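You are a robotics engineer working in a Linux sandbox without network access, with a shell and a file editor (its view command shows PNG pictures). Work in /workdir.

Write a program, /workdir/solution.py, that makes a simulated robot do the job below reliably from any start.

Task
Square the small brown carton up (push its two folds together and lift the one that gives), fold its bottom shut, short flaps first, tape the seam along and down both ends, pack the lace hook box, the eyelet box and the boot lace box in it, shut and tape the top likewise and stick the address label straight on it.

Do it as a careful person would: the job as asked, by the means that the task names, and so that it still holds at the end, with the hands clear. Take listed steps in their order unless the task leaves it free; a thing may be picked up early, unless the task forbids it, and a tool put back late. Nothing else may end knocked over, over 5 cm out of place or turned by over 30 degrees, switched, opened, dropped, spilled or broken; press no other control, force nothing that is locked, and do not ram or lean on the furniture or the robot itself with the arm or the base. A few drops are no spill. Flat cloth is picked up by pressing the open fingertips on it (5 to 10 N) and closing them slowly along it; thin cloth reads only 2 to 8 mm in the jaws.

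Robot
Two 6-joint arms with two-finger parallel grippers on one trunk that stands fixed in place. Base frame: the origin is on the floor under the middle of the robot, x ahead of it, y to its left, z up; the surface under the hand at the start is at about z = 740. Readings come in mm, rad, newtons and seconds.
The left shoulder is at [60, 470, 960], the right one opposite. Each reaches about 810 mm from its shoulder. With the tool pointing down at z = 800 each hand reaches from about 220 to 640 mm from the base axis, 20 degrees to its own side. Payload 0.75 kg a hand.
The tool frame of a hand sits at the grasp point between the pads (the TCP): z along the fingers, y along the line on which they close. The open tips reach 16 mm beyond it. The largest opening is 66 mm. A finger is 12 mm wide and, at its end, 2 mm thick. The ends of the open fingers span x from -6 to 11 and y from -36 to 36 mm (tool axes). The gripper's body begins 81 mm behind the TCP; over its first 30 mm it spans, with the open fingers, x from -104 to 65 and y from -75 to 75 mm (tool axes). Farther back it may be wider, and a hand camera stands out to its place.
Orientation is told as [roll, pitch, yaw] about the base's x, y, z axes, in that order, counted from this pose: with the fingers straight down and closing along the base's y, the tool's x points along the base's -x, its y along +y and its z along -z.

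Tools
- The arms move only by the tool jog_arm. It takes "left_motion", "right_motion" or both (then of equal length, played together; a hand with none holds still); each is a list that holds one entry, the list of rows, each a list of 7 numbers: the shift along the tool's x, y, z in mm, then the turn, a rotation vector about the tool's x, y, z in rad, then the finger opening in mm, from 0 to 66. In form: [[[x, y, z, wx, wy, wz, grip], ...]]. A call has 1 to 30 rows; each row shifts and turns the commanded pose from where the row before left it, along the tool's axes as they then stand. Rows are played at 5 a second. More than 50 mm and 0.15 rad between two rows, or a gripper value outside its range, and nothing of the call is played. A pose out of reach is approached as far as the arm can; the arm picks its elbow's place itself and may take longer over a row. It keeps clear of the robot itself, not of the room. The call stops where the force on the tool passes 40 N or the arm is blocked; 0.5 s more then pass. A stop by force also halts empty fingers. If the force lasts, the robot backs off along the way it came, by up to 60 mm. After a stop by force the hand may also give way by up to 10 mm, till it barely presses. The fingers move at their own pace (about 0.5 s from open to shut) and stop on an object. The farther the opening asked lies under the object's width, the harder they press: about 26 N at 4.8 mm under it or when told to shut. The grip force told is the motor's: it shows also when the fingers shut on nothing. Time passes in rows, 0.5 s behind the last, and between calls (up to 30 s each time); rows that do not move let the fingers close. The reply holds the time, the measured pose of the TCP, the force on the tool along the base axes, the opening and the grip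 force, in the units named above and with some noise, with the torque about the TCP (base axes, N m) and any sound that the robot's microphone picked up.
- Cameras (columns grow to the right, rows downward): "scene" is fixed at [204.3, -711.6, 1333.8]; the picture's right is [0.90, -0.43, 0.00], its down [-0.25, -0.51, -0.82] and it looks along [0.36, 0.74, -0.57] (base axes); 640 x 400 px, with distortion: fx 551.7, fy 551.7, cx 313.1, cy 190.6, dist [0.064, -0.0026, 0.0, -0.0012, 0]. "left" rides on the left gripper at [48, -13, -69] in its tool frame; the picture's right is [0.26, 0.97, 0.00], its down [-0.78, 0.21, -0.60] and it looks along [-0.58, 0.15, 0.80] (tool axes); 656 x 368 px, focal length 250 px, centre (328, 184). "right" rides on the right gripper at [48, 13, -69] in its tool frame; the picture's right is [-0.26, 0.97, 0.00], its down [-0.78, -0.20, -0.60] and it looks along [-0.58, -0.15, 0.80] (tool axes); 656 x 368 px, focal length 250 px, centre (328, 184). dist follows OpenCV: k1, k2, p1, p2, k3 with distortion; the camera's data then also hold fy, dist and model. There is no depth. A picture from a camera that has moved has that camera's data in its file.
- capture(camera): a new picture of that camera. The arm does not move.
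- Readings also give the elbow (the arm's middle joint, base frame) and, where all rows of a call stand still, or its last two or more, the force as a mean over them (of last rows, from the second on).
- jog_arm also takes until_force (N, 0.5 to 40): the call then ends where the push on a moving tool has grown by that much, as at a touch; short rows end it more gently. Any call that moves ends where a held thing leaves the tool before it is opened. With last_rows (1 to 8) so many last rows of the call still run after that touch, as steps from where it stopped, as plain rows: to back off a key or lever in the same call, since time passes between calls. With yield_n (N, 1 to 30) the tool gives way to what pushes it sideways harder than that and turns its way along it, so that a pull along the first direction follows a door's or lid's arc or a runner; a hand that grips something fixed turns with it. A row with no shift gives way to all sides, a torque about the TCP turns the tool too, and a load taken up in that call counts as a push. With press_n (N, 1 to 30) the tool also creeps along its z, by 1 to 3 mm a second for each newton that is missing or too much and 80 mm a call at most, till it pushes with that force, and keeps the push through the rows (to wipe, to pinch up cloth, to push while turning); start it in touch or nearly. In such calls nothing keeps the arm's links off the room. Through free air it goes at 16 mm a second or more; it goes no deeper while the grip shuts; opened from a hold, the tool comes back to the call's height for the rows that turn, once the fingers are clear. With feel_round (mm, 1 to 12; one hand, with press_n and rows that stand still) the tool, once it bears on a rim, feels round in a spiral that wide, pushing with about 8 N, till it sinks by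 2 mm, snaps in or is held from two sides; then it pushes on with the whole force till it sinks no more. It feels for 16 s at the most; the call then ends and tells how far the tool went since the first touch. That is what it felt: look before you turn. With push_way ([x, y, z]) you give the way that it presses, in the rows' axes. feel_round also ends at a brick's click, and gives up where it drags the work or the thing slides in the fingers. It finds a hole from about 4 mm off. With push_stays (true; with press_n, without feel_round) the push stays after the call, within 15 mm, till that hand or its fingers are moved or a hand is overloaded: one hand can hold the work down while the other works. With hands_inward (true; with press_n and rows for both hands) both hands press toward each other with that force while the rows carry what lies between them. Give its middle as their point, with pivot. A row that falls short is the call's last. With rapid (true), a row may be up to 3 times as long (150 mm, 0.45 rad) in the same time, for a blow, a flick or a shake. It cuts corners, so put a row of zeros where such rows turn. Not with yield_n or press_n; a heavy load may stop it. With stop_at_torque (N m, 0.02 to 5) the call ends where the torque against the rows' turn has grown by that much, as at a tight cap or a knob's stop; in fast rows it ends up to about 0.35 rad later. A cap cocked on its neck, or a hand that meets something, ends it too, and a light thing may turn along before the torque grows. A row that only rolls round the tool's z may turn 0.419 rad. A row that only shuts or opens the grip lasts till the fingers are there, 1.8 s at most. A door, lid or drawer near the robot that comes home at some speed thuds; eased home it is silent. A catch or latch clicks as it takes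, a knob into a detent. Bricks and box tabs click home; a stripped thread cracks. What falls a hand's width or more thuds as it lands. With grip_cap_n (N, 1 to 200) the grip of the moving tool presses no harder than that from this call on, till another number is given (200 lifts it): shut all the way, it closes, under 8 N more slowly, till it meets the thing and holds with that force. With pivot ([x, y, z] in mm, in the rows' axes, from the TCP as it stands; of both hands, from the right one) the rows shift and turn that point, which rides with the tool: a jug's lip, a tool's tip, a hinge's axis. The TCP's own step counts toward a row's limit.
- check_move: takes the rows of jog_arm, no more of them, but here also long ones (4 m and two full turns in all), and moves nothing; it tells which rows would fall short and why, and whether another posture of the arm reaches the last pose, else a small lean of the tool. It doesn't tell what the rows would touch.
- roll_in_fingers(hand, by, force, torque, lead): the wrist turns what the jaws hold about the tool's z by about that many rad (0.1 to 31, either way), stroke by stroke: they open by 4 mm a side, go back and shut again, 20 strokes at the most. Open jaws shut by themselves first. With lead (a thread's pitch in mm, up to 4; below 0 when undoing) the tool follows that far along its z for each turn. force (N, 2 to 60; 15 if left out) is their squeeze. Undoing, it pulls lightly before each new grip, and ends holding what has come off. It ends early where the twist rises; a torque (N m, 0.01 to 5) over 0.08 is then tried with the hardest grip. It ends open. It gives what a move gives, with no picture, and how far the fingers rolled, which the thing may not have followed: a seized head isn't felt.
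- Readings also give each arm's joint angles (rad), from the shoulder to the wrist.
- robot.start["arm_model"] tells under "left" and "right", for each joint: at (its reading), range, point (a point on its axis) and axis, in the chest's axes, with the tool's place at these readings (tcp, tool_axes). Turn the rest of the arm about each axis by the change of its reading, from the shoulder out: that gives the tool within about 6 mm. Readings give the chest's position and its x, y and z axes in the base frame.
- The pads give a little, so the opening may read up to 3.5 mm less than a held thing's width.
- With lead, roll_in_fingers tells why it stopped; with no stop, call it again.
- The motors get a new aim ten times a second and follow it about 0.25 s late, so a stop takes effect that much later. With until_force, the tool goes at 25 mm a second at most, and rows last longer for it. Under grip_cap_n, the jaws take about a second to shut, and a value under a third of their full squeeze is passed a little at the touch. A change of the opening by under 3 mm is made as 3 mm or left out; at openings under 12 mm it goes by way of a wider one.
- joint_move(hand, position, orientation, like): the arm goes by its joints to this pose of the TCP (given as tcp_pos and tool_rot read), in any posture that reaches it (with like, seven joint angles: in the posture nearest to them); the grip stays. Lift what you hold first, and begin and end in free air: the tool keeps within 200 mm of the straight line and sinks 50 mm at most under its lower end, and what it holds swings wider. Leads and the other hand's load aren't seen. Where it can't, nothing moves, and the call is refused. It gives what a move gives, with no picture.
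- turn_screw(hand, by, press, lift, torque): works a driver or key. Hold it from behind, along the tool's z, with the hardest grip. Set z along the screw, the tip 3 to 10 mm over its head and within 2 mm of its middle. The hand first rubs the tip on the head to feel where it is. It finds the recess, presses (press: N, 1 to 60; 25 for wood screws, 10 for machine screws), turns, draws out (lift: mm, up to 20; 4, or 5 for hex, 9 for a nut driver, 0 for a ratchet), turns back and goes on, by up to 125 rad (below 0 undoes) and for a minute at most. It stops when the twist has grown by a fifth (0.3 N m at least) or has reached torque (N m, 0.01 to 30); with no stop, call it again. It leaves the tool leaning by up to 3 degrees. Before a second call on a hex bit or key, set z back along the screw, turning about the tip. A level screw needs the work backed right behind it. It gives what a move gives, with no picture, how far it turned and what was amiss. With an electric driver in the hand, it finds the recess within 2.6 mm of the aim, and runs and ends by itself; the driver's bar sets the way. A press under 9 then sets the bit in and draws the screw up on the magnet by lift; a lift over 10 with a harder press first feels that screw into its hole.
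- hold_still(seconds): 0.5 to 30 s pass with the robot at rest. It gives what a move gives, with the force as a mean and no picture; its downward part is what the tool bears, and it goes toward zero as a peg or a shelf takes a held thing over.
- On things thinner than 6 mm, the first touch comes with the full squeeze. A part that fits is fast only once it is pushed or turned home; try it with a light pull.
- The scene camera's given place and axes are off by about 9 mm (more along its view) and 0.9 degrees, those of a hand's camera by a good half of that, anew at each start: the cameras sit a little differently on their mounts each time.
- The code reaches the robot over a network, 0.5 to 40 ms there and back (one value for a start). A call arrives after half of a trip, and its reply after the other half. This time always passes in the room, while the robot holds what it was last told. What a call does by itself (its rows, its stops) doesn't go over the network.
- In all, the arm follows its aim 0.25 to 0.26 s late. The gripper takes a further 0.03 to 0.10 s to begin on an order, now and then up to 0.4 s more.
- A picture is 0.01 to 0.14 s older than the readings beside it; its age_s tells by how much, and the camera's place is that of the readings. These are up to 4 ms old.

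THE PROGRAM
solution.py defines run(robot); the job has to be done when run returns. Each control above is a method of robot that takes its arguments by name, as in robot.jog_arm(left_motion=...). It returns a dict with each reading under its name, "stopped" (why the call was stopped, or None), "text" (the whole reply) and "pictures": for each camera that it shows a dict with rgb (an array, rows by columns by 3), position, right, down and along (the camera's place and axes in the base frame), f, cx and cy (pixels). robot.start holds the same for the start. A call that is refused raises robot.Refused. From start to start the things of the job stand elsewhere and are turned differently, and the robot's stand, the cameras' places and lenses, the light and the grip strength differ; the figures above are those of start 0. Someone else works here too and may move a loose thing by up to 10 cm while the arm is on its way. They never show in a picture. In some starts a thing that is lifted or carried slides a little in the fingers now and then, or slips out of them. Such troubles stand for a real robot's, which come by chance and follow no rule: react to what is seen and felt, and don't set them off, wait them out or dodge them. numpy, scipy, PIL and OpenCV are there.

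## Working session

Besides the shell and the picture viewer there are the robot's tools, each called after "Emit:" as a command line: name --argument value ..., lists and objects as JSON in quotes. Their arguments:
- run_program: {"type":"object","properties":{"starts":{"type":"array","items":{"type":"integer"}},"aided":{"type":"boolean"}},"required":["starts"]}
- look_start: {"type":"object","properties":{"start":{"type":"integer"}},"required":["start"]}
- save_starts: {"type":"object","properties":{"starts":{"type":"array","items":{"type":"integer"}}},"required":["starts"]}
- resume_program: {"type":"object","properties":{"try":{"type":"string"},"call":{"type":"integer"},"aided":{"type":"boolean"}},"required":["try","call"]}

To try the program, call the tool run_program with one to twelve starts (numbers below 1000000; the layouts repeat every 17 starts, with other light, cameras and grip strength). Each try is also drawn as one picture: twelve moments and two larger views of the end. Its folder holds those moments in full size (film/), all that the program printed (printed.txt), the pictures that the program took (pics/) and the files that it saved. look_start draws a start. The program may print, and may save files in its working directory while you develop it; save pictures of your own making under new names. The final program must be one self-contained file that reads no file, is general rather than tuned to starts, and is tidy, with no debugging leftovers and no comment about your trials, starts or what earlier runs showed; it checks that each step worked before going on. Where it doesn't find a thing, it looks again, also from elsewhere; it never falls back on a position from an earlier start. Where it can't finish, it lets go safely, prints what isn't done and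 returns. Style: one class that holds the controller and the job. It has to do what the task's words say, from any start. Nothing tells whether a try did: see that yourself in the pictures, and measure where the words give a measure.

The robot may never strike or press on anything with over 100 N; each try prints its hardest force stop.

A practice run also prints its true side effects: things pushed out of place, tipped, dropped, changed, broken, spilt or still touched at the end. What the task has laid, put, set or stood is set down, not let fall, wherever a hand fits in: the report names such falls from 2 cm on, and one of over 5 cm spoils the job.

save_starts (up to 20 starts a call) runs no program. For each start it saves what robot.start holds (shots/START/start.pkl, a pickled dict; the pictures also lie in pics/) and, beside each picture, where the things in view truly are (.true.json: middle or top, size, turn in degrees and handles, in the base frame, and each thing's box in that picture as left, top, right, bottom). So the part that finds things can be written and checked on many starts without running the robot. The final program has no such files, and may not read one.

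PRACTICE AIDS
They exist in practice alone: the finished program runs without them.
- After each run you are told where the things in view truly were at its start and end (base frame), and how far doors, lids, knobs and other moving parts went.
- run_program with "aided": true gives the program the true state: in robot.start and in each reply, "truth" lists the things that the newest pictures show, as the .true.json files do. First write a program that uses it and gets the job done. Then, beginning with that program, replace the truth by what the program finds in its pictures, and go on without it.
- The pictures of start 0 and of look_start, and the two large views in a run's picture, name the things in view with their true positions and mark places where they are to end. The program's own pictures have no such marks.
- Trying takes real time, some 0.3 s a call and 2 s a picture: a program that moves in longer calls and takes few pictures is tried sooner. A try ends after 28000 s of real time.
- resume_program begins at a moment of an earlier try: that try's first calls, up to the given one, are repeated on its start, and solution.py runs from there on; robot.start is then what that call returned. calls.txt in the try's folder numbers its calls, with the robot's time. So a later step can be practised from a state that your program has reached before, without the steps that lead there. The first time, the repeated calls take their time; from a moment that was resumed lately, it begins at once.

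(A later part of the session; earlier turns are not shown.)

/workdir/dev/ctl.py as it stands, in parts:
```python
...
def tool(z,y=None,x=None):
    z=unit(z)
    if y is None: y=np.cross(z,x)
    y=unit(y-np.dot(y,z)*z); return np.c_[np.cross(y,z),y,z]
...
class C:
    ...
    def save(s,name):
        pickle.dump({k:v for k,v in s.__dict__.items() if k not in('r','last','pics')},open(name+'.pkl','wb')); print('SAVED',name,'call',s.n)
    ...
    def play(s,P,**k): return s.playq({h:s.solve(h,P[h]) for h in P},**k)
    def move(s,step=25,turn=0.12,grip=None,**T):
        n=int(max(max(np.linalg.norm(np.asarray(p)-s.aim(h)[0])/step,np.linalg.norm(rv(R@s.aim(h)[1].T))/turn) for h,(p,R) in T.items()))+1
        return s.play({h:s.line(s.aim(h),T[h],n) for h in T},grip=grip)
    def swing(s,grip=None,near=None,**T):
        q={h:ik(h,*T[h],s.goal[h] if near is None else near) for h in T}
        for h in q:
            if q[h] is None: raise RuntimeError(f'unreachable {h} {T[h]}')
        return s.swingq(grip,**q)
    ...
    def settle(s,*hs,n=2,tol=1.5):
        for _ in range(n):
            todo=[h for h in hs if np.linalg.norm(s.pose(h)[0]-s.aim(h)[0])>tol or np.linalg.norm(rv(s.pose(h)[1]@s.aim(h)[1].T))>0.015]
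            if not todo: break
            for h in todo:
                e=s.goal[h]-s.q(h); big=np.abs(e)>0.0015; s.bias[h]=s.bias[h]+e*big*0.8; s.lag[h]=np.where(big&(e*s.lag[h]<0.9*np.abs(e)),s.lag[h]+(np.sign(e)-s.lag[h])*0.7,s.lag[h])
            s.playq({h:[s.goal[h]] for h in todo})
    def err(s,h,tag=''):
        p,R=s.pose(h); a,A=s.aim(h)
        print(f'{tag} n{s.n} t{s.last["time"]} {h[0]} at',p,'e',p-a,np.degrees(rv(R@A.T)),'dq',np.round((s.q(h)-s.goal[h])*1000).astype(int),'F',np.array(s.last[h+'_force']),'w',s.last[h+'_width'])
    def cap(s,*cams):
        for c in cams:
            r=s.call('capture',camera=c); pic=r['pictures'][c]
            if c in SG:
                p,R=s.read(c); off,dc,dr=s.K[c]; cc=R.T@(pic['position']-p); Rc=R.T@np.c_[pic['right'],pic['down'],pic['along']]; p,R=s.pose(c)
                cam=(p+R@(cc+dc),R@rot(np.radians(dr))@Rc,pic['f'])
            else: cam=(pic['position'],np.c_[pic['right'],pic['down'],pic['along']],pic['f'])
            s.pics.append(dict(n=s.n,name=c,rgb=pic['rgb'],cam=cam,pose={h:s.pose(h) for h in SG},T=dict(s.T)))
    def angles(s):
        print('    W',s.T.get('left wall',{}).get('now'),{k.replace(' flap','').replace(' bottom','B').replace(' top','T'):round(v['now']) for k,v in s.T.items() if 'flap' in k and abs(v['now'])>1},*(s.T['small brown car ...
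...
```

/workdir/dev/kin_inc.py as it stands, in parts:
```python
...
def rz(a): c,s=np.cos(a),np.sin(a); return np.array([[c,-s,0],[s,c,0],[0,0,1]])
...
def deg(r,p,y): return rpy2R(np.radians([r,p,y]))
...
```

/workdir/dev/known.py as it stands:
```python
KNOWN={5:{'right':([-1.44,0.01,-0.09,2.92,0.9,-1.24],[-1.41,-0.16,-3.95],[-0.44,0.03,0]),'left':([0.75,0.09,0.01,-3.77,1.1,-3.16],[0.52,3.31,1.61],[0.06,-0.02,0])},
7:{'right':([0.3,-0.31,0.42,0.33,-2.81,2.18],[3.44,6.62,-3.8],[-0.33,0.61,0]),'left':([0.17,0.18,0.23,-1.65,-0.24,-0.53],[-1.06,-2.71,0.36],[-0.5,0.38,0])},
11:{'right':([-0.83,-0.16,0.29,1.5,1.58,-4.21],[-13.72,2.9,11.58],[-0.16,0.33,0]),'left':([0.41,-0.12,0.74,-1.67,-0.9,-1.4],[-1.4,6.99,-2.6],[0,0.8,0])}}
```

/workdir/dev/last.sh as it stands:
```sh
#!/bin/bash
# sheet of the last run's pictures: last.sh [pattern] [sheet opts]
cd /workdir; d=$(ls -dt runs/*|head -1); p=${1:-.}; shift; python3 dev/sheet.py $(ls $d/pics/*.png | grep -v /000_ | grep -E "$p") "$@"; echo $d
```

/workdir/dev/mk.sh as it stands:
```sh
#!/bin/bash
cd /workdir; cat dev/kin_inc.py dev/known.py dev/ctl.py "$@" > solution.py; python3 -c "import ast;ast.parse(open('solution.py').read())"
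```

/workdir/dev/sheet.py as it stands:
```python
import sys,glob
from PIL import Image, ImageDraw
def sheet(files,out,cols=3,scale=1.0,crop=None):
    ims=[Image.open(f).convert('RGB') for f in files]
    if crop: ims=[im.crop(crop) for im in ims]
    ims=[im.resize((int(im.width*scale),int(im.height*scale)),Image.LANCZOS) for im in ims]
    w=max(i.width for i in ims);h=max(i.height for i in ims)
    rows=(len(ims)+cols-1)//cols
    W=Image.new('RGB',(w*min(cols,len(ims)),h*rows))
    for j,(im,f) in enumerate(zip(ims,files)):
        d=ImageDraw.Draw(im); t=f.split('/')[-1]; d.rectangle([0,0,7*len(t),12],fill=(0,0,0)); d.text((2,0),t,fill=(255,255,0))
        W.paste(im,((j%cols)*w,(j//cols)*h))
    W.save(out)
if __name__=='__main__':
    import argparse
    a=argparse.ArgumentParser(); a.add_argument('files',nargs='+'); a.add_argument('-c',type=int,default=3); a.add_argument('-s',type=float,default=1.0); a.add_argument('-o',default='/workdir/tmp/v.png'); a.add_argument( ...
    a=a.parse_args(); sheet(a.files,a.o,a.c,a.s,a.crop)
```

Emit:
resume_program --try "015_start5" --call 40 --aided true

```text
start 5: the program ran to its end; ended at 86 s after 29 calls; force stops 0; side effects: findings left is still touched; tape gun is still touched; picture: runs/016_start5/film.png
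truly, at the start (base frame, mm): small brown carton middle [405.0, -157.0, 742.0], turned -93.0 degrees; lace hook box middle [316.0, 203.0, 766.0], turned -86.0 degrees; small brown carton inside top [361.0, -155.0, 813.0], turned -93.0 degrees; eyelet box middle [321.0, 117.0, 765.0], turned -86.0 degrees; boot lace box middle [327.0, 33.0, 764.0], turned -86.0 degrees; address label middle [461.0, 171.0, 815.0], turned -101.0 degrees; small brown carton back wall middle [398.0, -297.0, 751.0], turned to 178.0 degrees (shut 90.0, open 0.0); small brown carton left wall middle [407.0, -127.0, 748.0], turned to 2.0 degrees (shut 90.0, open 0.0); small brown carton left bottom flap middle [325.0, -122.0, 748.0], turned to 0.0 degrees (shut 90.0, open 0.0); small brown carton front bottom flap middle [319.0, -152.0, 742.0], turned to 0.0 degrees (shut 90.0, open 0.0); small brown carton back bottom flap middle [312.0, -292.0, 751.0], turned to 0.0 degrees (shut 90.0, open 0.0); small brown carton right wall middle [396.0, -327.0, 744.0], turned to 2.0 degrees (shut 90.0, open 0.0); small brown carton right bottom flap middle [314.0, -322.0, 744.0], turned to -0.0 degrees (shut 90.0, open 0.0); small brown carton left top flap middle [489.0, -131.0, 748.0], turned to 0.0 degrees (shut 90.0, open 0.0); small brown carton front top flap middle [492.0, -162.0, 742.0], turned to 0.0 degrees (shut 90.0, open 0.0); small brown carton back top flap middle [484.0, -301.0, 751.0], turned to 0.0 degrees (shut 90.0, open 0.0)
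truly, at the end (base frame, mm): small brown carton middle [410.0, -165.0, 742.0], turned -93.0 degrees; lace hook box middle [316.0, 203.0, 766.0], turned -86.0 degrees; small brown carton inside top [365.0, -163.0, 813.0], turned -93.0 degrees; eyelet box middle [321.0, 117.0, 765.0], turned -86.0 degrees; boot lace box middle [327.0, 33.0, 764.0], turned -86.0 degrees; address label middle [461.0, 171.0, 815.0], turned -101.0 degrees; small brown carton left wall middle [411.0, -135.0, 748.0], turned to 2.0 degrees (shut 90.0, open 0.0); small brown carton left bottom flap middle [329.0, -131.0, 748.0], turned to 0.0 degrees (shut 90.0, open 0.0); small brown carton left top flap middle [494.0, -140.0, 748.0], turned to 0.0 degrees (shut 90.0, open 0.0); red tape gun middle [369.0, -327.0, 888.0], turned 19.0 degrees; small brown carton front top flap middle [496.0, -170.0, 742.0], turned to 0.1 degrees (shut 90.0, open 0.0); small brown carton back bottom flap middle [316.0, -300.0, 750.0], turned to 0.0 degrees (shut 90.0, open 0.0); small brown carton right bottom flap middle [318.0, -331.0, 744.0], turned to 0.0 degrees (shut 90.0, open 0.0); small brown carton back wall middle [402.0, -305.0, 750.0], turned to 178.0 degrees (shut 90.0, open 0.0); small brown carton right wall middle [401.0, -335.0, 744.0], turned to 2.0 degrees (shut 90.0, open 0.0); small brown carton back top flap middle [489.0, -310.0, 750.0], turned to 0.5 degrees (shut 90.0, open 0.0)
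truly, parts that move: small brown carton back wall turns from 90 (shut) to 0 (open) degrees: 178 at the start, 178 to 178 on the way, 178 at the end; small brown carton left wall turns from 90 (shut) to 0 (open) degrees: 2 at the start, 2 to 2 on the way, 2 at the end; small brown carton left bottom flap turns from 90 (shut) to 0 (open) degrees: 0 at the start, 0 to 0 on the way, 0 at the end; small brown carton front bottom flap turns from 90 (shut) to 0 (open) degrees: 0 at the start, 0 to 0.1 on the way, 0.1 at the end; small brown carton back bottom flap turns from 90 (shut) to 0 (open) degrees: 0 at the start, 0 to 0 on the way, 0 at the end; small brown carton right wall turns from 90 (shut) to 0 (open) degrees: 2 at the start, 2 to 2 on the way, 2 at the end; small brown carton right bottom flap turns from 90 (shut) to 0 (open) degrees: -0 at the start, -0 to -0 on the way, 0 at the end; small brown carton left top flap turns from 90 (shut) to 0 (open) degrees: 0 at the start, 0 to 0 on the way, 0 at the end
70 n44 t49.4 r at [ 461.7 -293.7  968. ] e [ 8.5  4.2 28.2] [ 1.8 -4.   0.4] dq [ -2 -38 -31  26  11 -18] F [-0.1 -2.  22.9] w 21.7
 n47 t52.1 r at [ 405.5 -311.7  964.9] e [ 9.8  3.4 25.1] [ 1.5 -4.5  0.8] dq [ -2 -37 -32  23   9 -29] F [10.2  1.7 14.5] w 22.1
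95 n51 t59.6 r at [ 498.4 -282.3  963. ] e [ 3.7  4.7 17. ] [ 1.7  0.  -1.9] dq [ -1 -15 -23  27  15  38] F [ 3.9  0.8 16.7] w 22.7
 n54 t62.3 r at [ 440.3 -284.4  962. ] e [ 5.6  2.6 16. ] [ 1.7 -0.1 -2.1] dq [ -7 -15 -24  25  16  36] F [12.   1.9  8.9] w 22.9
112 n58 t70.6 r at [ 553.9 -286.4  925. ] e [1.4 0.6 4. ] [ 0.2  2.5 -2.2] dq [ -5  15 -32  21  27  62] F [15.4  1.2 13.6] w 23.3
 n61 t73.3 r at [ 495.4 -286.2  927.4] e [2.9 0.8 6.4] [ 0.2  1.3 -2. ] dq [ -4   1 -19  15  15  46] F [16.7  1.4  5.9] w 23.3
125 unreachable right (array([ 590.4, -287. ,  946.1]), array([[ 0.3,  0.8, -0.5],
       [ 0.8,  0. ,  0.6],
       [ 0.5, -0.6, -0.7]]))
40 n66 t83.7 r at [ 363.  -328.   914.7] e [ 5.5 -1.4 11.7] [-0.1 -2.2  0.2] dq [ -7 -29 -15 -16   5   9] F [ 1.  -1.5  9.1] w 21.8
 n69 t86.2 r at [ 303.6 -343.1  913.8] e [ 3.6  0.8 10.9] [-0.2 -2.4  0.9] dq [  0 -36 -13 -19  10  11] F [ 9.3  2.3 -0.8] w 21.9
```

```bash
cd /workdir; python3 dev/sheet.py $(ls $(ls -dt runs/*|head -1)/pics/*.png | tail -10) -c 4 -s 1 --crop 180 100 500 400
```

```text
(no output)
```

View /workdir/tmp/v.png

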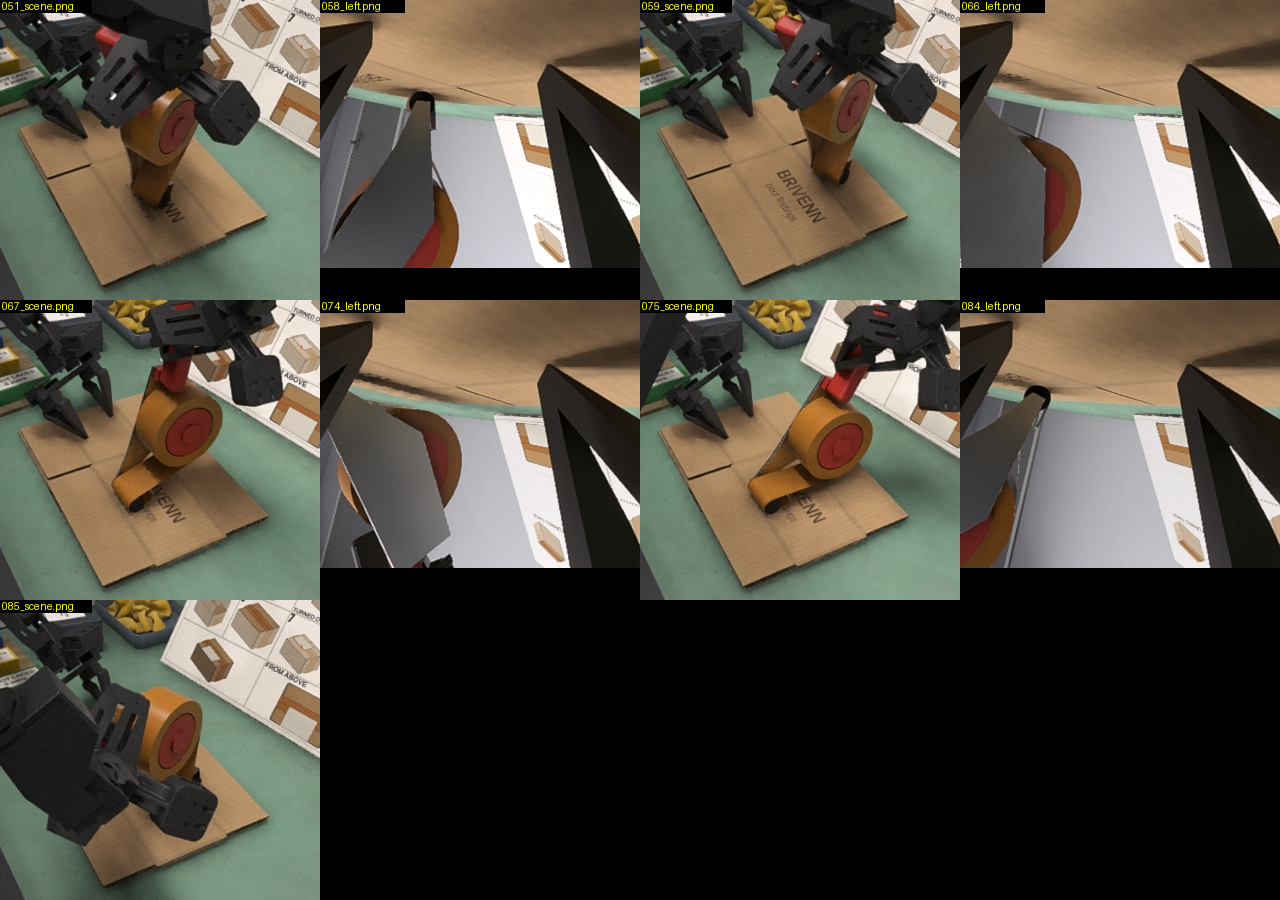

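```bash
cd /workdir
cat > dev/e5.py <<'E'
def job(robot,box):
    s=C(robot,5); box.append(s)
    c=s.T['small brown carton']; a=np.radians(c['yaw']); u=np.array([np.cos(a),np.sin(a),0]); v=np.cross(Z,u); o=np.array([*c['centre'][:2],740.])
    def P(uu,z,vv=0): return o+u*uu+v*vv+Z*z
    def L(uu,z,t): R=tool(u*np.sin(t)-Z*np.cos(t),x=-u*np.cos(t)-Z*np.sin(t)); return P(uu,z)-R@[11,0,16],R
    W=40
    def Rr(uu,z,t): R=tool(-u*np.sin(t)-Z*np.cos(t),x=-v); return P(uu,z)-R@[0,-W/2,16],R
    tl=np.radians(44); tr=np.radians(25)
    s.swing(left=L(-100,120,tl),right=Rr(150,120,0),grip=dict(left=60,right=W))
    s.move(right=Rr(150,20,0)); s.move(right=Rr(150,5,0),step=5); s.move(right=Rr(205,5,0),step=10); s.move(right=Rr(205,50,0))
    s.cap('scene'); s.angles(); c=s.T['small brown carton']; o=np.array([*c['centre'][:2],740.]); a=np.radians(c['yaw']); u=np.array([np.cos(a),np.sin(a),0]); v=np.cross(Z,u)
    s.move(left=L(-115,25,tl),right=Rr(258,30,tr)); s.settle('left','right')
    s.move(left=L(-112,0,tl),right=Rr(255,1,tr),step=6); s.move(left=L(-104,0,tl),step=6); s.err('left'); s.err('right')
    s.move(right=Rr(225,1,tr),step=5); s.err('left'); s.err('right')
    def arc(a,b,r0,r1,du=-5):
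        s.play({'right':[Rr(100+du+r*np.cos(t),r*np.sin(t),tr) for t,r in zip(np.radians(np.arange(a,b+1,4)),np.linspace(r0,r1,100)[::100//((b-a)//4+1)])]}); s.err('left'); s.err('right'); s.cap('scene'); s.angles()
    arc(4,40,130,130); s.save('a'); arc(44,64,130,130); arc(68,84,130,130); s.save('b')
E
dev/mk.sh dev/e5.py
```

```text
(no output)
```

Emit:
run_program --starts '[5]' --aided true

```text
start 5: the program ran to its end; ended at 23 s after 16 calls; force stops 1, the hardest at 40 N; side effects: findings back is still touched; findings right is still touched; picture: runs/017_start5/film.png
truly, at the start (base frame, mm): small brown carton middle [405.0, -157.0, 742.0], turned -93.0 degrees; lace hook box middle [316.0, 203.0, 766.0], turned -86.0 degrees; small brown carton inside top [361.0, -155.0, 813.0], turned -93.0 degrees; eyelet box middle [321.0, 117.0, 765.0], turned -86.0 degrees; boot lace box middle [327.0, 33.0, 764.0], turned -86.0 degrees; address label middle [461.0, 171.0, 815.0], turned -101.0 degrees; small brown carton back wall middle [398.0, -297.0, 751.0], turned to 178.0 degrees (shut 90.0, open 0.0); small brown carton left wall middle [407.0, -127.0, 748.0], turned to 2.0 degrees (shut 90.0, open 0.0); small brown carton left bottom flap middle [325.0, -122.0, 748.0], turned to 0.0 degrees (shut 90.0, open 0.0); small brown carton front bottom flap middle [319.0, -152.0, 742.0], turned to 0.0 degrees (shut 90.0, open 0.0); small brown carton back bottom flap middle [312.0, -292.0, 751.0], turned to 0.0 degrees (shut 90.0, open 0.0); small brown carton right wall middle [396.0, -327.0, 744.0], turned to 2.0 degrees (shut 90.0, open 0.0); small brown carton right bottom flap middle [314.0, -322.0, 744.0], turned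 to -0.0 degrees (shut 90.0, open 0.0); small brown carton left top flap middle [489.0, -131.0, 748.0], turned to 0.0 degrees (shut 90.0, open 0.0); small brown carton front top flap middle [492.0, -162.0, 742.0], turned to 0.0 degrees (shut 90.0, open 0.0); small brown carton back top flap middle [484.0, -301.0, 751.0], turned to 0.0 degrees (shut 90.0, open 0.0)
truly, at the end (base frame, mm): small brown carton middle [418.0, -177.0, 803.0], turned -91.0 degrees; lace hook box middle [316.0, 203.0, 766.0], turned -86.0 degrees; small brown carton inside top [374.0, -132.0, 859.0], turned -91.0 degrees; eyelet box middle [321.0, 117.0, 765.0], turned -86.0 degrees; boot lace box middle [327.0, 33.0, 764.0], turned -86.0 degrees; address label middle [461.0, 171.0, 815.0], turned -101.0 degrees; small brown carton right wall middle [415.0, -309.0, 910.0], turned to 2.0 degrees (shut 90.0, open 0.0); small brown carton back wall middle [416.0, -282.0, 896.0], turned to 178.0 degrees (shut 90.0, open 0.0); small brown carton left wall middle [418.0, -149.0, 789.0], turned to 2.0 degrees (shut 90.0, open 0.0); small brown carton right top flap middle [498.0, -311.0, 909.0], turned to 0.0 degrees (shut 90.0, open 0.0); small brown carton right bottom flap middle [333.0, -308.0, 910.0], turned to 0.0 degrees (shut 90.0, open 0.0); small brown carton back top flap middle [502.0, -283.0, 896.0], turned to 0.0 degrees (shut 90.0, open 0.0); small brown carton back bottom flap middle [329.0, -280.0, 896.0], turned to 0.0 degrees (shut 90.0, open 0.0); small brown carton left top flap middle [500.0, -151.0, 789.0], turned to 0.0 degrees (shut 90.0, open 0.0); small brown carton left bottom flap middle [336.0, -148.0, 789.0], turned to 0.0 degrees (shut 90.0, open 0.0); small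 brown carton front top flap middle [504.0, -178.0, 803.0], turned to 0.0 degrees (shut 90.0, open 0.0)
truly, parts that move: small brown carton back wall turns from 90 (shut) to 0 (open) degrees: 178 at the start, 178 to 178 on the way, 178 at the end; small brown carton left wall turns from 90 (shut) to 0 (open) degrees: 2 at the start, 2 to 2 on the way, 2 at the end; small brown carton left bottom flap turns from 90 (shut) to 0 (open) degrees: 0 at the start, 0 to 0 on the way, 0 at the end; small brown carton front bottom flap turns from 90 (shut) to 0 (open) degrees: 0 at the start, 0 to 0 on the way, 0 at the end; small brown carton back bottom flap turns from 90 (shut) to 0 (open) degrees: 0 at the start, 0 to 0 on the way, 0 at the end; small brown carton right wall turns from 90 (shut) to 0 (open) degrees: 2 at the start, 2 to 2 on the way, 2 at the end; small brown carton right bottom flap turns from 90 (shut) to 0 (open) degrees: -0 at the start, -0 to -0 on the way, 0 at the end; small brown carton left top flap turns from 90 (shut) to 0 (open) degrees: 0 at the start, 0 to 0 on the way, 0 at the end
    W 2.0 {} [403.0, -196.0, 742.0] -92.0 0
 n10 t14.3 l at [408.9 -89.9 761.8] e [ 2.1 -1.   2.7] [-0.  -0.2  0.4] dq [  0  -2  -6 -11  -3  15] F [-11.9  15.    8.3] w 59.9
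 n10 t14.3 r at [ 396.4 -438.2  764.3] e [1.9 1.2 0.3] [ 0.2  0.  -0.2] dq [ 2  3 -6  4  4  4] F [-8.3 -1.8  8.3] w 39.9
 n11 t16.2 l at [411.2 -87.9 761.5] e [4.5 1.  2.3] [ 0.  -0.1  0.2] dq [ -6   1 -11 -13   6  12] F [-10.4  17.9  11.6] w 59.9
 n11 t16.2 r at [ 400.3 -428.1  764.3] e [  4.7 -18.6   0.3] [-1.  -0.6 -1.9] dq [-45  -3  -6 -24  -9   5] F [  2.1 -24.4   9.8] w 42.1
 n12 t19.2 l at [415.8 -84.5 761.4] e [9.  4.4 2.2] [ 0.2 -0.1  0.5] dq [-15   1 -13 -18  12  14] F [-5.4 17.1 11.1] w 59.9
 n12 t19.2 r at [ 402.5 -394.   848.2] e [  5.9 -14.9   1.7] [-1.1 -0.9 -1. ] dq [-34  -3  -9 -25  -2   0] F [ -2.4 -15.9  -2.4] w 41.4
    W 2.0 {} [411.0, -195.0, 773.0] -92.0 18
SAVED a call 13
 n14 t20.9 l at [416.9 -83.2 760.7] e [10.2  5.7  1.5] [0.4 0.1 0.7] dq [-18   2 -13 -22  12  21] F [-5.3 18.5 13.2] w 59.9
 n14 t20.9 r at [ 409.  -355.3  889.3] e [ 11.  -18.7   9.5] [-1.3 -2.3 -1.5] dq [-43 -24 -12 -33  -2   3] F [ -4.  -20.8   7.4] w 42.7
    W 2.0 {} [413.0, -187.0, 791.0] -91.0 30
  !! 16 ['stopped in row 5 (right hand): the force on the tool passed its limit at 40 N (the readings are from after the stop); the commanded pose is now the measured one']
ERR STOPPED stopped in row 5 (right hand): the force on the tool passed its limit at 40 N (the readings are from after the stop); the commanded pose is now the measured one
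```

```bash
cd /workdir; dev/last.sh scene -c 2 -s 1 --crop 100 50 600 400
```

```text
runs/017_start5
```

View /workdir/tmp/v.png

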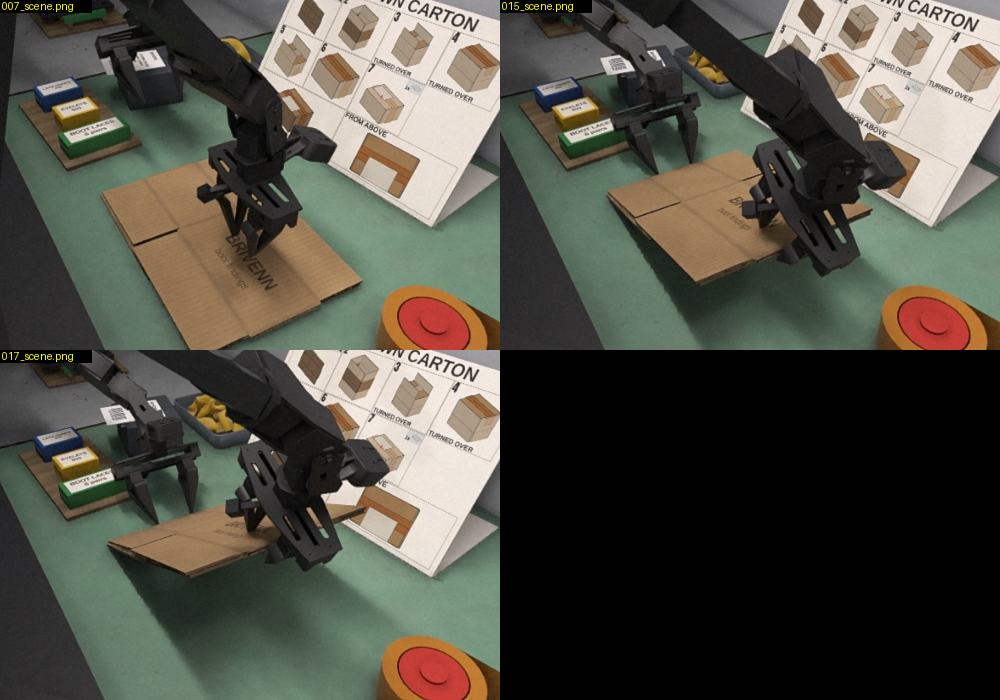

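```bash
cd /workdir
cat > dev/e6.py <<'E'
def job(robot,box):
    s=C(robot,5); box.append(s)
    c=s.T['small brown carton']; a=np.radians(c['yaw']); u=np.array([np.cos(a),np.sin(a),0]); v=np.cross(Z,u); o=np.array([*c['centre'][:2],740.])
    def P(uu,z,vv=0): return o+u*uu+v*vv+Z*z
    s.swing(right=(P(240,150,-50),deg(0,0,0)),left=(P(-100,150,-50),deg(-20,0,0)))
    for h,uu,sg in (('right',240,1),('left',-100,-1)):
        for zt,y,d in ((v*0.55-Z,u,(sg*4,18,-135)),(-u*sg*.7-Z,v*sg,(sg*25,18,-50))):
            R=tool(zt,y=y)
            if R[2,0]>0: R=R@rz(np.pi)
            try:
                s.swing(**{h:(P(uu+d[0],d[1]+60,d[2]),R)}); s.move(**{h:(P(uu+d[0],d[1]+6,d[2]),R)}); s.cap(h); s.move(**{h:(P(uu+d[0],d[1]+80,d[2]),R)})
            except RuntimeError as e: print(e)
E
dev/mk.sh dev/e6.py
```

```text
(no output)
```

Emit:
run_program --starts '[5]' --aided true

```text
start 5: the program ran to its end; ended at 26 s after 14 calls; force stops 0; side effects: none; picture: runs/018_start5/film.png
truly, at the start (base frame, mm): small brown carton middle [405.0, -157.0, 742.0], turned -93.0 degrees; lace hook box middle [316.0, 203.0, 766.0], turned -86.0 degrees; small brown carton inside top [361.0, -155.0, 813.0], turned -93.0 degrees; eyelet box middle [321.0, 117.0, 765.0], turned -86.0 degrees; boot lace box middle [327.0, 33.0, 764.0], turned -86.0 degrees; address label middle [461.0, 171.0, 815.0], turned -101.0 degrees; small brown carton back wall middle [398.0, -297.0, 751.0], turned to 178.0 degrees (shut 90.0, open 0.0); small brown carton left wall middle [407.0, -127.0, 748.0], turned to 2.0 degrees (shut 90.0, open 0.0); small brown carton left bottom flap middle [325.0, -122.0, 748.0], turned to 0.0 degrees (shut 90.0, open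 0.0); small brown carton front bottom flap middle [319.0, -152.0, 742.0], turned to 0.0 degrees (shut 90.0, open 0.0); small brown carton back bottom flap middle [312.0, -292.0, 751.0], turned to 0.0 degrees (shut 90.0, open 0.0); small brown carton right wall middle [396.0, -327.0, 744.0], turned to 2.0 degrees (shut 90.0, open 0.0); small brown carton right bottom flap middle [314.0, -322.0, 744.0], turned to -0.0 degrees (shut 90.0, open 0.0); small brown carton left top flap middle [489.0, -131.0, 748.0], turned to 0.0 degrees (shut 90.0, open 0.0); small brown carton front top flap middle [492.0, -162.0, 742.0], turned to 0.0 degrees (shut 90.0, open 0.0); small brown carton back top flap middle [484.0, -301.0, 751.0], turned to 0.0 degrees (shut 90.0, open 0.0)
truly, at the end (base frame, mm): lace hook box middle [316.0, 203.0, 766.0], turned -86.0 degrees; small brown carton inside top [361.0, -155.0, 813.0], turned -93.0 degrees; eyelet box middle [321.0, 117.0, 765.0], turned -86.0 degrees; boot lace box middle [327.0, 33.0, 764.0], turned -86.0 degrees; address label middle [461.0, 171.0, 815.0], turned -101.0 degrees; small brown carton left bottom flap middle [325.0, -122.0, 748.0], turned to 0.0 degrees (shut 90.0, open 0.0); small brown carton left wall middle [407.0, -127.0, 748.0], turned to 2.0 degrees (shut 90.0, open 0.0); small brown carton right bottom flap middle [314.0, -322.0, 744.0], turned to -0.0 degrees (shut 90.0, open 0.0); small brown carton right wall middle [396.0, -327.0, 744.0], turned to 2.0 degrees (shut 90.0, open 0.0); small brown carton front bottom flap middle [319.0, -152.0, 742.0], turned to 0.0 degrees (shut 90.0, open 0.0); small brown carton back bottom flap middle [312.0, -292.0, 751.0], turned to 0.0 degrees (shut 90.0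, open 0.0); small brown carton back wall middle [398.0, -297.0, 751.0], turned to 178.0 degrees (shut 90.0, open 0.0); goods board middle [321.0, 119.0, 744.0], turned -86.0 degrees; small brown carton left top flap middle [489.0, -131.0, 748.0], turned to 0.0 degrees (shut 90.0, open 0.0); small brown carton right top flap middle [479.0, -331.0, 744.0], turned to -0.0 degrees (shut 90.0, open 0.0); small brown carton back top flap middle [484.0, -301.0, 751.0], turned to 0.0 degrees (shut 90.0, open 0.0)
truly, parts that move: small brown carton back wall turns from 90 (shut) to 0 (open) degrees: 178 at the start, 178 to 178 on the way, 178 at the end; small brown carton left wall turns from 90 (shut) to 0 (open) degrees: 2 at the start, 2 to 2 on the way, 2 at the end; small brown carton left bottom flap turns from 90 (shut) to 0 (open) degrees: 0 at the start, 0 to 0 on the way, 0 at the end; small brown carton front bottom flap turns from 90 (shut) to 0 (open) degrees: 0 at the start, 0 to 0 on the way, 0 at the end; small brown carton back bottom flap turns from 90 (shut) to 0 (open) degrees: 0 at the start, 0 to 0 on the way, 0 at the end; small brown carton right wall turns from 90 (shut) to 0 (open) degrees: 2 at the start, 2 to 2 on the way, 2 at the end; small brown carton right bottom flap turns from 90 (shut) to 0 (open) degrees: -0 at the start, -0 to -0 on the way, -0 at the end; small brown carton left top flap turns from 90 (shut) to 0 (open) degrees: 0 at the start, 0 to 0 on the way, 0 at the end
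jump right [ 257.4 -393.6  764. ] [ 0.7  0.1  2.9 -2.2  0.4  2.9] [ 0.7  0.2  2.9  0.8 -0.5 -0. ]
```

```bash
cd /workdir; dev/last.sh 'left|right' -c 2 -s 2 --crop 150 0 500 200
```

```text
runs/018_start5
```

View /workdir/tmp/v.png

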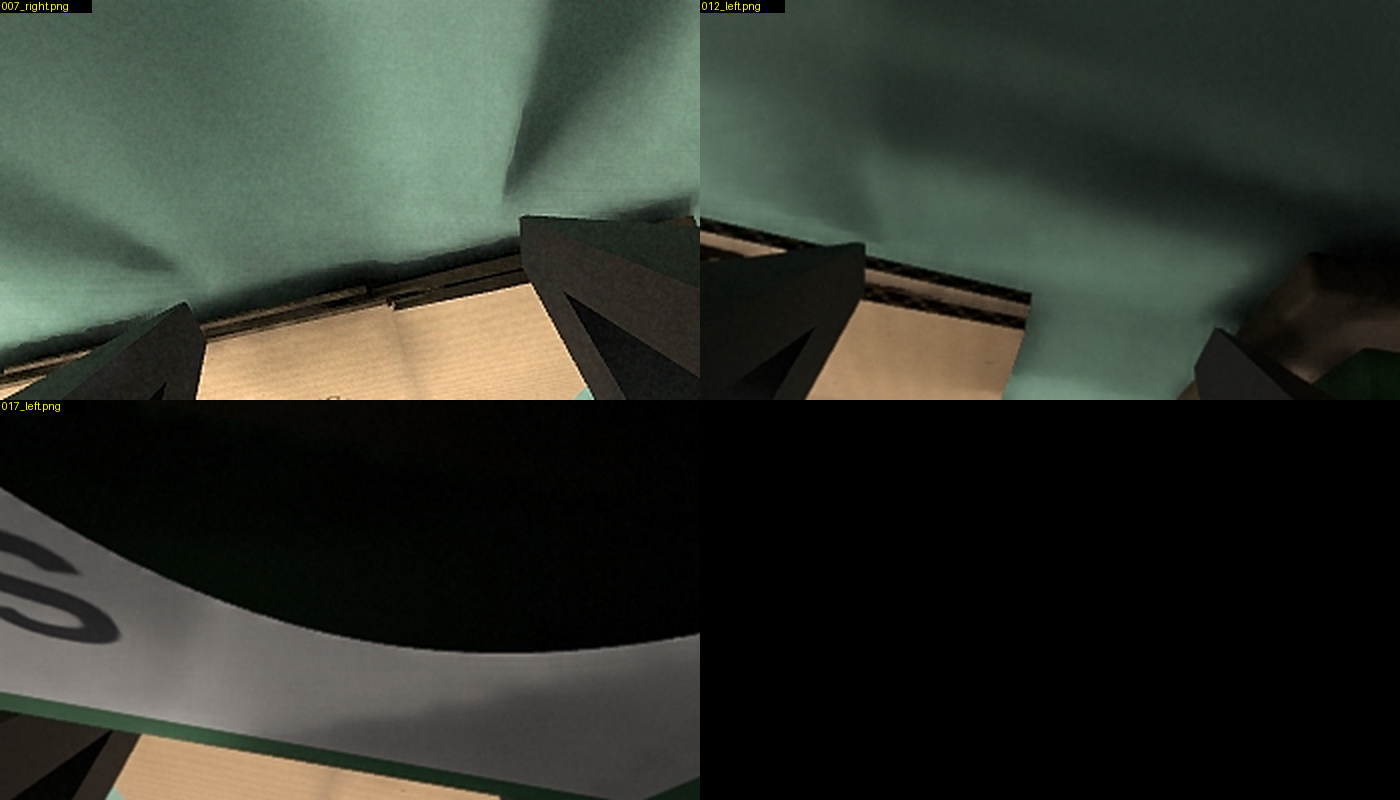

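```bash
cd /workdir; cat > dev/sq.py <<'E'
class Flat:
    def __init__(f,s):
        c=s.T['small brown carton']; a=np.radians(c['yaw']); f.u=np.array([np.cos(a),np.sin(a),0]); f.v=np.cross(Z,f.u); f.o=np.array([*c['centre'][:2],740.])
    def P(f,uu,z,vv=0): return f.o+f.u*uu+f.v*vv+Z*z
    def L(f,uu,z,t=np.radians(44)): R=tool(f.u*np.sin(t)-Z*np.cos(t),x=-f.v); return f.P(uu,z)-R@[0,2.5,16],R
    def R(f,uu,z,t=np.radians(25),W=40): R=tool(-f.u*np.sin(t)-Z*np.cos(t),x=-f.v); return f.P(uu,z)-R@[0,-W/2,16],R
E
cat > dev/e5.py <<'E'
def job(robot,box):
    s=C(robot,5); box.append(s); f=Flat(s)
    s.swing(left=f.L(-100,120),right=f.R(150,120,0),grip=dict(left=0,right=40))
    s.move(right=f.R(150,20,0)); s.move(right=f.R(150,4,0),step=5); s.move(right=f.R(235,4,0),step=10); s.move(right=f.R(235,50,0))
    s.cap('scene'); s.angles(); f=Flat(s)
    s.move(left=f.L(-115,25),right=f.R(258,30)); s.settle('left','right')
    s.move(left=f.L(-112,-3),right=f.R(255,-3),step=6); s.err('left'); s.err('right'); s.save('t')
    s.move(left=f.L(-104,-2),right=f.R(255,8.5),step=6); s.err('left'); s.err('right')
    s.move(right=f.R(236,8.5),step=4); s.err('right'); s.move(right=f.R(233,45),step=6); s.err('right'); s.cap('scene'); s.angles()
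    for uu in (229,225,221):
        s.move(right=f.R(uu,45),step=4); s.err('right'); s.cap('scene'); s.angles()
    s.save('a')
E
dev/mk.sh dev/sq.py dev/e5.py
```

```text
(no output)
```

Emit:
run_program --starts '[5]' --aided true

```text
start 5: the program ran to its end; ended at 20 s after 20 calls; force stops 0; side effects: findings is still touched; findings right is still touched; picture: runs/019_start5/film.png
truly, at the start (base frame, mm): small brown carton middle [405.0, -157.0, 742.0], turned -93.0 degrees; lace hook box middle [316.0, 203.0, 766.0], turned -86.0 degrees; small brown carton inside top [361.0, -155.0, 813.0], turned -93.0 degrees; eyelet box middle [321.0, 117.0, 765.0], turned -86.0 degrees; boot lace box middle [327.0, 33.0, 764.0], turned -86.0 degrees; address label middle [461.0, 171.0, 815.0], turned -101.0 degrees; small brown carton back wall middle [398.0, -297.0, 751.0], turned to 178.0 degrees (shut 90.0, open 0.0); small brown carton left wall middle [407.0, -127.0, 748.0], turned to 2.0 degrees (shut 90.0, open 0.0); small brown carton left bottom flap middle [325.0, -122.0, 748.0], turned to 0.0 degrees (shut 90.0, open 0.0); small brown carton front bottom flap middle [319.0, -152.0, 742.0], turned to 0.0 degrees (shut 90.0, open 0.0); small brown carton back bottom flap middle [312.0, -292.0, 751.0], turned to 0.0 degrees (shut 90.0, open 0.0); small brown carton right wall middle [396.0, -327.0, 744.0], turned to 2.0 degrees (shut 90.0, open 0.0); small brown carton right bottom flap middle [314.0, -322.0, 744.0], turned to -0.0 degrees (shut 90.0, open 0.0); small brown carton left top flap middle [489.0, -131.0, 748.0], turned to 0.0 degrees (shut 90.0, open 0.0); small brown carton front top flap middle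 [492.0, -162.0, 742.0], turned to 0.0 degrees (shut 90.0, open 0.0); small brown carton back top flap middle [484.0, -301.0, 751.0], turned to 0.0 degrees (shut 90.0, open 0.0)
truly, at the end (base frame, mm): small brown carton middle [404.0, -225.0, 753.0], turned -91.0 degrees; lace hook box middle [316.0, 203.0, 766.0], turned -86.0 degrees; small brown carton inside top [359.0, -216.0, 824.0], turned -91.0 degrees; eyelet box middle [321.0, 117.0, 765.0], turned -86.0 degrees; boot lace box middle [327.0, 33.0, 764.0], turned -86.0 degrees; address label middle [461.0, 171.0, 815.0], turned -101.0 degrees; small brown carton right wall middle [401.0, -394.0, 774.0], turned to 2.0 degrees (shut 90.0, open 0.0); small brown carton left wall middle [404.0, -194.0, 756.0], turned to 2.0 degrees (shut 90.0, open 0.0); small brown carton back wall middle [401.0, -363.0, 777.0], turned to 178.0 degrees (shut 90.0, open 0.0); small brown carton right top flap middle [483.0, -395.0, 774.0], turned to 0.1 degrees (shut 90.0, open 0.0); small brown carton right bottom flap middle [318.0, -392.0, 774.0], turned to 0.1 degrees (shut 90.0, open 0.0); small brown carton left top flap middle [486.0, -196.0, 756.0], turned to 0.0 degrees (shut 90.0, open 0.0); small brown carton left bottom flap middle [322.0, -193.0, 756.0], turned to 0.0 degrees (shut 90.0, open 0.0); small brown carton back top flap middle [487.0, -364.0, 777.0], turned to 0.0 degrees (shut 90.0, open 0.0); small brown carton back bottom flap middle [315.0, -361.0, 777.0], turned to 0.0 degrees (shut 90.0, open 0.0); small brown carton front top flap middle [490.0, -226.0, 753.0], turned to -0.0 degrees (shut 90.0, open 0.0)
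truly, parts that move: small brown carton back wall turns from 90 (shut) to 0 (open) degrees: 178 at the start, 178 to 178 on the way, 178 at the end; small brown carton left wall turns from 90 (shut) to 0 (open) degrees: 2 at the start, 2 to 2 on the way, 2 at the end; small brown carton left bottom flap turns from 90 (shut) to 0 (open) degrees: 0 at the start, 0 to 0 on the way, 0 at the end; small brown carton front bottom flap turns from 90 (shut) to 0 (open) degrees: 0 at the start, 0 to 0 on the way, 0 at the end; small brown carton back bottom flap turns from 90 (shut) to 0 (open) degrees: 0 at the start, 0 to 0 on the way, 0 at the end; small brown carton right wall turns from 90 (shut) to 0 (open) degrees: 2 at the start, 2 to 2 on the way, 2 at the end; small brown carton right bottom flap turns from 90 (shut) to 0 (open) degrees: -0 at the start, -0 to 0.1 on the way, 0.1 at the end; small brown carton left top flap turns from 90 (shut) to 0 (open) degrees: 0 at the start, 0 to 0 on the way, 0 at the end
    W 2.0 {} [401.0, -226.0, 742.0] -91.0 0
 n10 t13.2 l at [ 402.7 -107.5  754.9] e [-0.4 -2.8  4.7] [-0.2 -0.3 -0.4] dq [  3  -3 -10  -9   6   7] F [-12.3  19.7  12.2] w 0.0
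 n10 t13.2 r at [ 400.2 -469.2  764. ] e [3.4 0.4 4.1] [ 0.2 -0.4 -0.5] dq [ 1 -9 -4  5  5  7] F [-7.3 -4.3 17.5] w 39.7
SAVED t call 10
 n11 t14.1 l at [ 404.9 -112.1  754.8] e [2.  0.6 3.6] [-0.  -0.1 -0.2] dq [-4 -4 -4 -5  9  1] F [-12.6  16.2   8. ] w 0.0
 n11 t14.1 r at [ 397.1 -468.4  769.5] e [ 0.4  1.2 -1.9] [ 0.2  0.6 -0. ] dq [ 4 10 -8 -3  6 10] F [ 4.5 -0.2 -8.5] w 40.0
 n12 t15.6 r at [ 398.2 -456.8  769.2] e [ 1.1 -6.2 -2.2] [-0.1  0.2 -0.9] dq [-16   9  -7  -5   0   3] F [ 9.4 -9.2 -6.6] w 40.9
 n13 t17.5 r at [ 396.6 -453.5  804.9] e [-0.5 -5.9 -3. ] [-0.5  0.2 -0.5] dq [-12   7   0 -11  -7   3] F [ 1.6 -6.1 -7.6] w 40.9
    W 2.0 {} [401.0, -226.0, 752.0] -91.0 6
 n15 t18.4 r at [ 397.2 -452.8  806.1] e [-0.  -9.2 -1.8] [-0.6  0.4 -1. ] dq [-21   5  -4 -17  -1  10] F [  6.2 -12.2  -5.2] w 41.4
    W 2.0 {} [402.0, -226.0, 753.0] -91.0 6
 n17 t19.2 r at [ 398.1 -452.   806.5] e [  0.9 -12.4  -1.5] [-0.7  0.  -1. ] dq [-29   4  -5 -19  -2   3] F [  8.6 -16.3  -4.3] w 41.7
    W 2.0 {} [402.0, -226.0, 753.0] -91.0 6
 n19 t19.9 r at [ 399.  -450.8  807.3] e [  1.6 -15.2  -0.7] [-0.9 -0.2 -1. ] dq [-36   2  -7 -24  -1   0] F [  9.2 -19.   -3.6] w 42.0
    W 2.0 {} [404.0, -225.0, 753.0] -91.0 6
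SAVED a call 20
```

```bash
cd /workdir; cat > dev/e5.py <<'E'
def job(robot,box):
    s=C(robot,state='/workdir/runs/019_start5/a.pkl'); box.append(s); s.cap('left','right'); s.err('left')
    f=Flat(s)
    for z in (10.5,12,13.5):
        s.move(right=f.R(236,9),step=8); s.move(right=f.R(255,3),step=8); s.move(right=f.R(255,z),step=3); s.move(right=f.R(232,z),step=4); s.err('right',z); s.cap('right')
        s.move(right=f.R(226,45),step=6); s.move(right=f.R(219,45),step=4); s.err('right'); s.cap('right'); s.angles()
        if s.T['left wall']['now']>4: break
    s.save('a')
E
dev/mk.sh dev/sq.py dev/e5.py
```

```text
(no output)
```

Emit:
resume_program --try "019_start5" --call 20 --aided true

```text
start 5: the program ran to its end; ended at 28 s after 10 calls; force stops 0; side effects: findings is still touched; findings right is still touched; findings back is still touched; picture: runs/020_start5/film.png
truly, at the start (base frame, mm): small brown carton middle [405.0, -157.0, 742.0], turned -93.0 degrees; lace hook box middle [316.0, 203.0, 766.0], turned -86.0 degrees; small brown carton inside top [361.0, -155.0, 813.0], turned -93.0 degrees; eyelet box middle [321.0, 117.0, 765.0], turned -86.0 degrees; boot lace box middle [327.0, 33.0, 764.0], turned -86.0 degrees; address label middle [461.0, 171.0, 815.0], turned -101.0 degrees; small brown carton back wall middle [398.0, -297.0, 751.0], turned to 178.0 degrees (shut 90.0, open 0.0); small brown carton left wall middle [407.0, -127.0, 748.0], turned to 2.0 degrees (shut 90.0, open 0.0); small brown carton left bottom flap middle [325.0, -122.0, 748.0], turned to 0.0 degrees (shut 90.0, open 0.0); small brown carton front bottom flap middle [319.0, -152.0, 742.0], turned to 0.0 degrees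 (shut 90.0, open 0.0); small brown carton back bottom flap middle [312.0, -292.0, 751.0], turned to 0.0 degrees (shut 90.0, open 0.0); small brown carton right wall middle [396.0, -327.0, 744.0], turned to 2.0 degrees (shut 90.0, open 0.0); small brown carton right bottom flap middle [314.0, -322.0, 744.0], turned to -0.0 degrees (shut 90.0, open 0.0); small brown carton left top flap middle [489.0, -131.0, 748.0], turned to 0.0 degrees (shut 90.0, open 0.0); small brown carton front top flap middle [492.0, -162.0, 742.0], turned to 0.0 degrees (shut 90.0, open 0.0); small brown carton back top flap middle [484.0, -301.0, 751.0], turned to 0.0 degrees (shut 90.0, open 0.0)
truly, at the end (base frame, mm): small brown carton middle [406.0, -225.0, 742.0], turned -91.0 degrees; lace hook box middle [316.0, 203.0, 766.0], turned -86.0 degrees; small brown carton inside top [362.0, -225.0, 814.0], turned -91.0 degrees; eyelet box middle [321.0, 117.0, 765.0], turned -86.0 degrees; boot lace box middle [327.0, 33.0, 764.0], turned -86.0 degrees; address label middle [461.0, 171.0, 815.0], turned -101.0 degrees; small brown carton right wall middle [403.0, -393.0, 762.0], turned to 16.3 degrees (shut 90.0, open 0.0); small brown carton left wall middle [407.0, -192.0, 765.0], turned to 16.3 degrees (shut 90.0, open 0.0); small brown carton back wall middle [404.0, -360.0, 785.0], turned to 163.7 degrees (shut 90.0, open 0.0); small brown carton right top flap middle [485.0, -395.0, 762.0], turned to 0.1 degrees (shut 90.0, open 0.0); small brown carton right bottom flap middle [321.0, -391.0, 762.0], turned to 0.1 degrees (shut 90.0, open 0.0); small brown carton left top flap middle [489.0, -194.0, 765.0], turned to 0.0 degrees (shut 90.0, open 0.0); small brown carton left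 bottom flap middle [324.0, -190.0, 765.0], turned to 0.0 degrees (shut 90.0, open 0.0); small brown carton back top flap middle [490.0, -361.0, 785.0], turned to 0.0 degrees (shut 90.0, open 0.0); small brown carton back bottom flap middle [317.0, -358.0, 785.0], turned to 0.0 degrees (shut 90.0, open 0.0); small brown carton front top flap middle [493.0, -227.0, 742.0], turned to 0.0 degrees (shut 90.0, open 0.0)
truly, parts that move: small brown carton back wall turns from 90 (shut) to 0 (open) degrees: 178 at the start, 163.7 to 178 on the way, 163.7 at the end; small brown carton left wall turns from 90 (shut) to 0 (open) degrees: 2 at the start, 2 to 16.3 on the way, 16.3 at the end; small brown carton left bottom flap turns from 90 (shut) to 0 (open) degrees: 0 at the start, 0 to 0 on the way, 0 at the end; small brown carton front bottom flap turns from 90 (shut) to 0 (open) degrees: 0 at the start, 0 to 0 on the way, 0 at the end; small brown carton back bottom flap turns from 90 (shut) to 0 (open) degrees: 0 at the start, 0 to 0 on the way, 0 at the end; small brown carton right wall turns from 90 (shut) to 0 (open) degrees: 2 at the start, 2 to 16.3 on the way, 16.3 at the end; small brown carton right bottom flap turns from 90 (shut) to 0 (open) degrees: -0 at the start, -0 to 0.1 on the way, 0.1 at the end; small brown carton left top flap turns from 90 (shut) to 0 (open) degrees: 0 at the start, 0 to 0 on the way, 0 at the end
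 n22 t19.9 l at [ 410.5 -109.6  754.8] e [7.5 3.1 3.6] [-0.1 -0.1  0.2] dq [-13  -1 -10  -6  12   2] F [-8.4 17.7 11.8] w 0.0
10.5 n26 t25.4 r at [ 401.9 -454.6  771.6] e [ 1.8 -9.  -1.8] [-0.4  0.1 -0.9] dq [-21   8  -9 -13  -1   6] F [  9.6 -13.1  -6.3] w 41.3
 n29 t28.0 r at [ 401.  -447.6  806.1] e [  0.6 -14.9  -1.9] [-1.  -0.1 -1. ] dq [-34   3  -3 -24  -5   0] F [  5.4 -17.3  -3.2] w 41.9
    W 16.3 {} [406.0, -225.0, 742.0] -91.0 0
SAVED a call 30
```

```bash
cd /workdir; dev/last.sh 'left|right' -c 3 -s 2 --crop 200 70 440 220
```

```text
runs/020_start5
```

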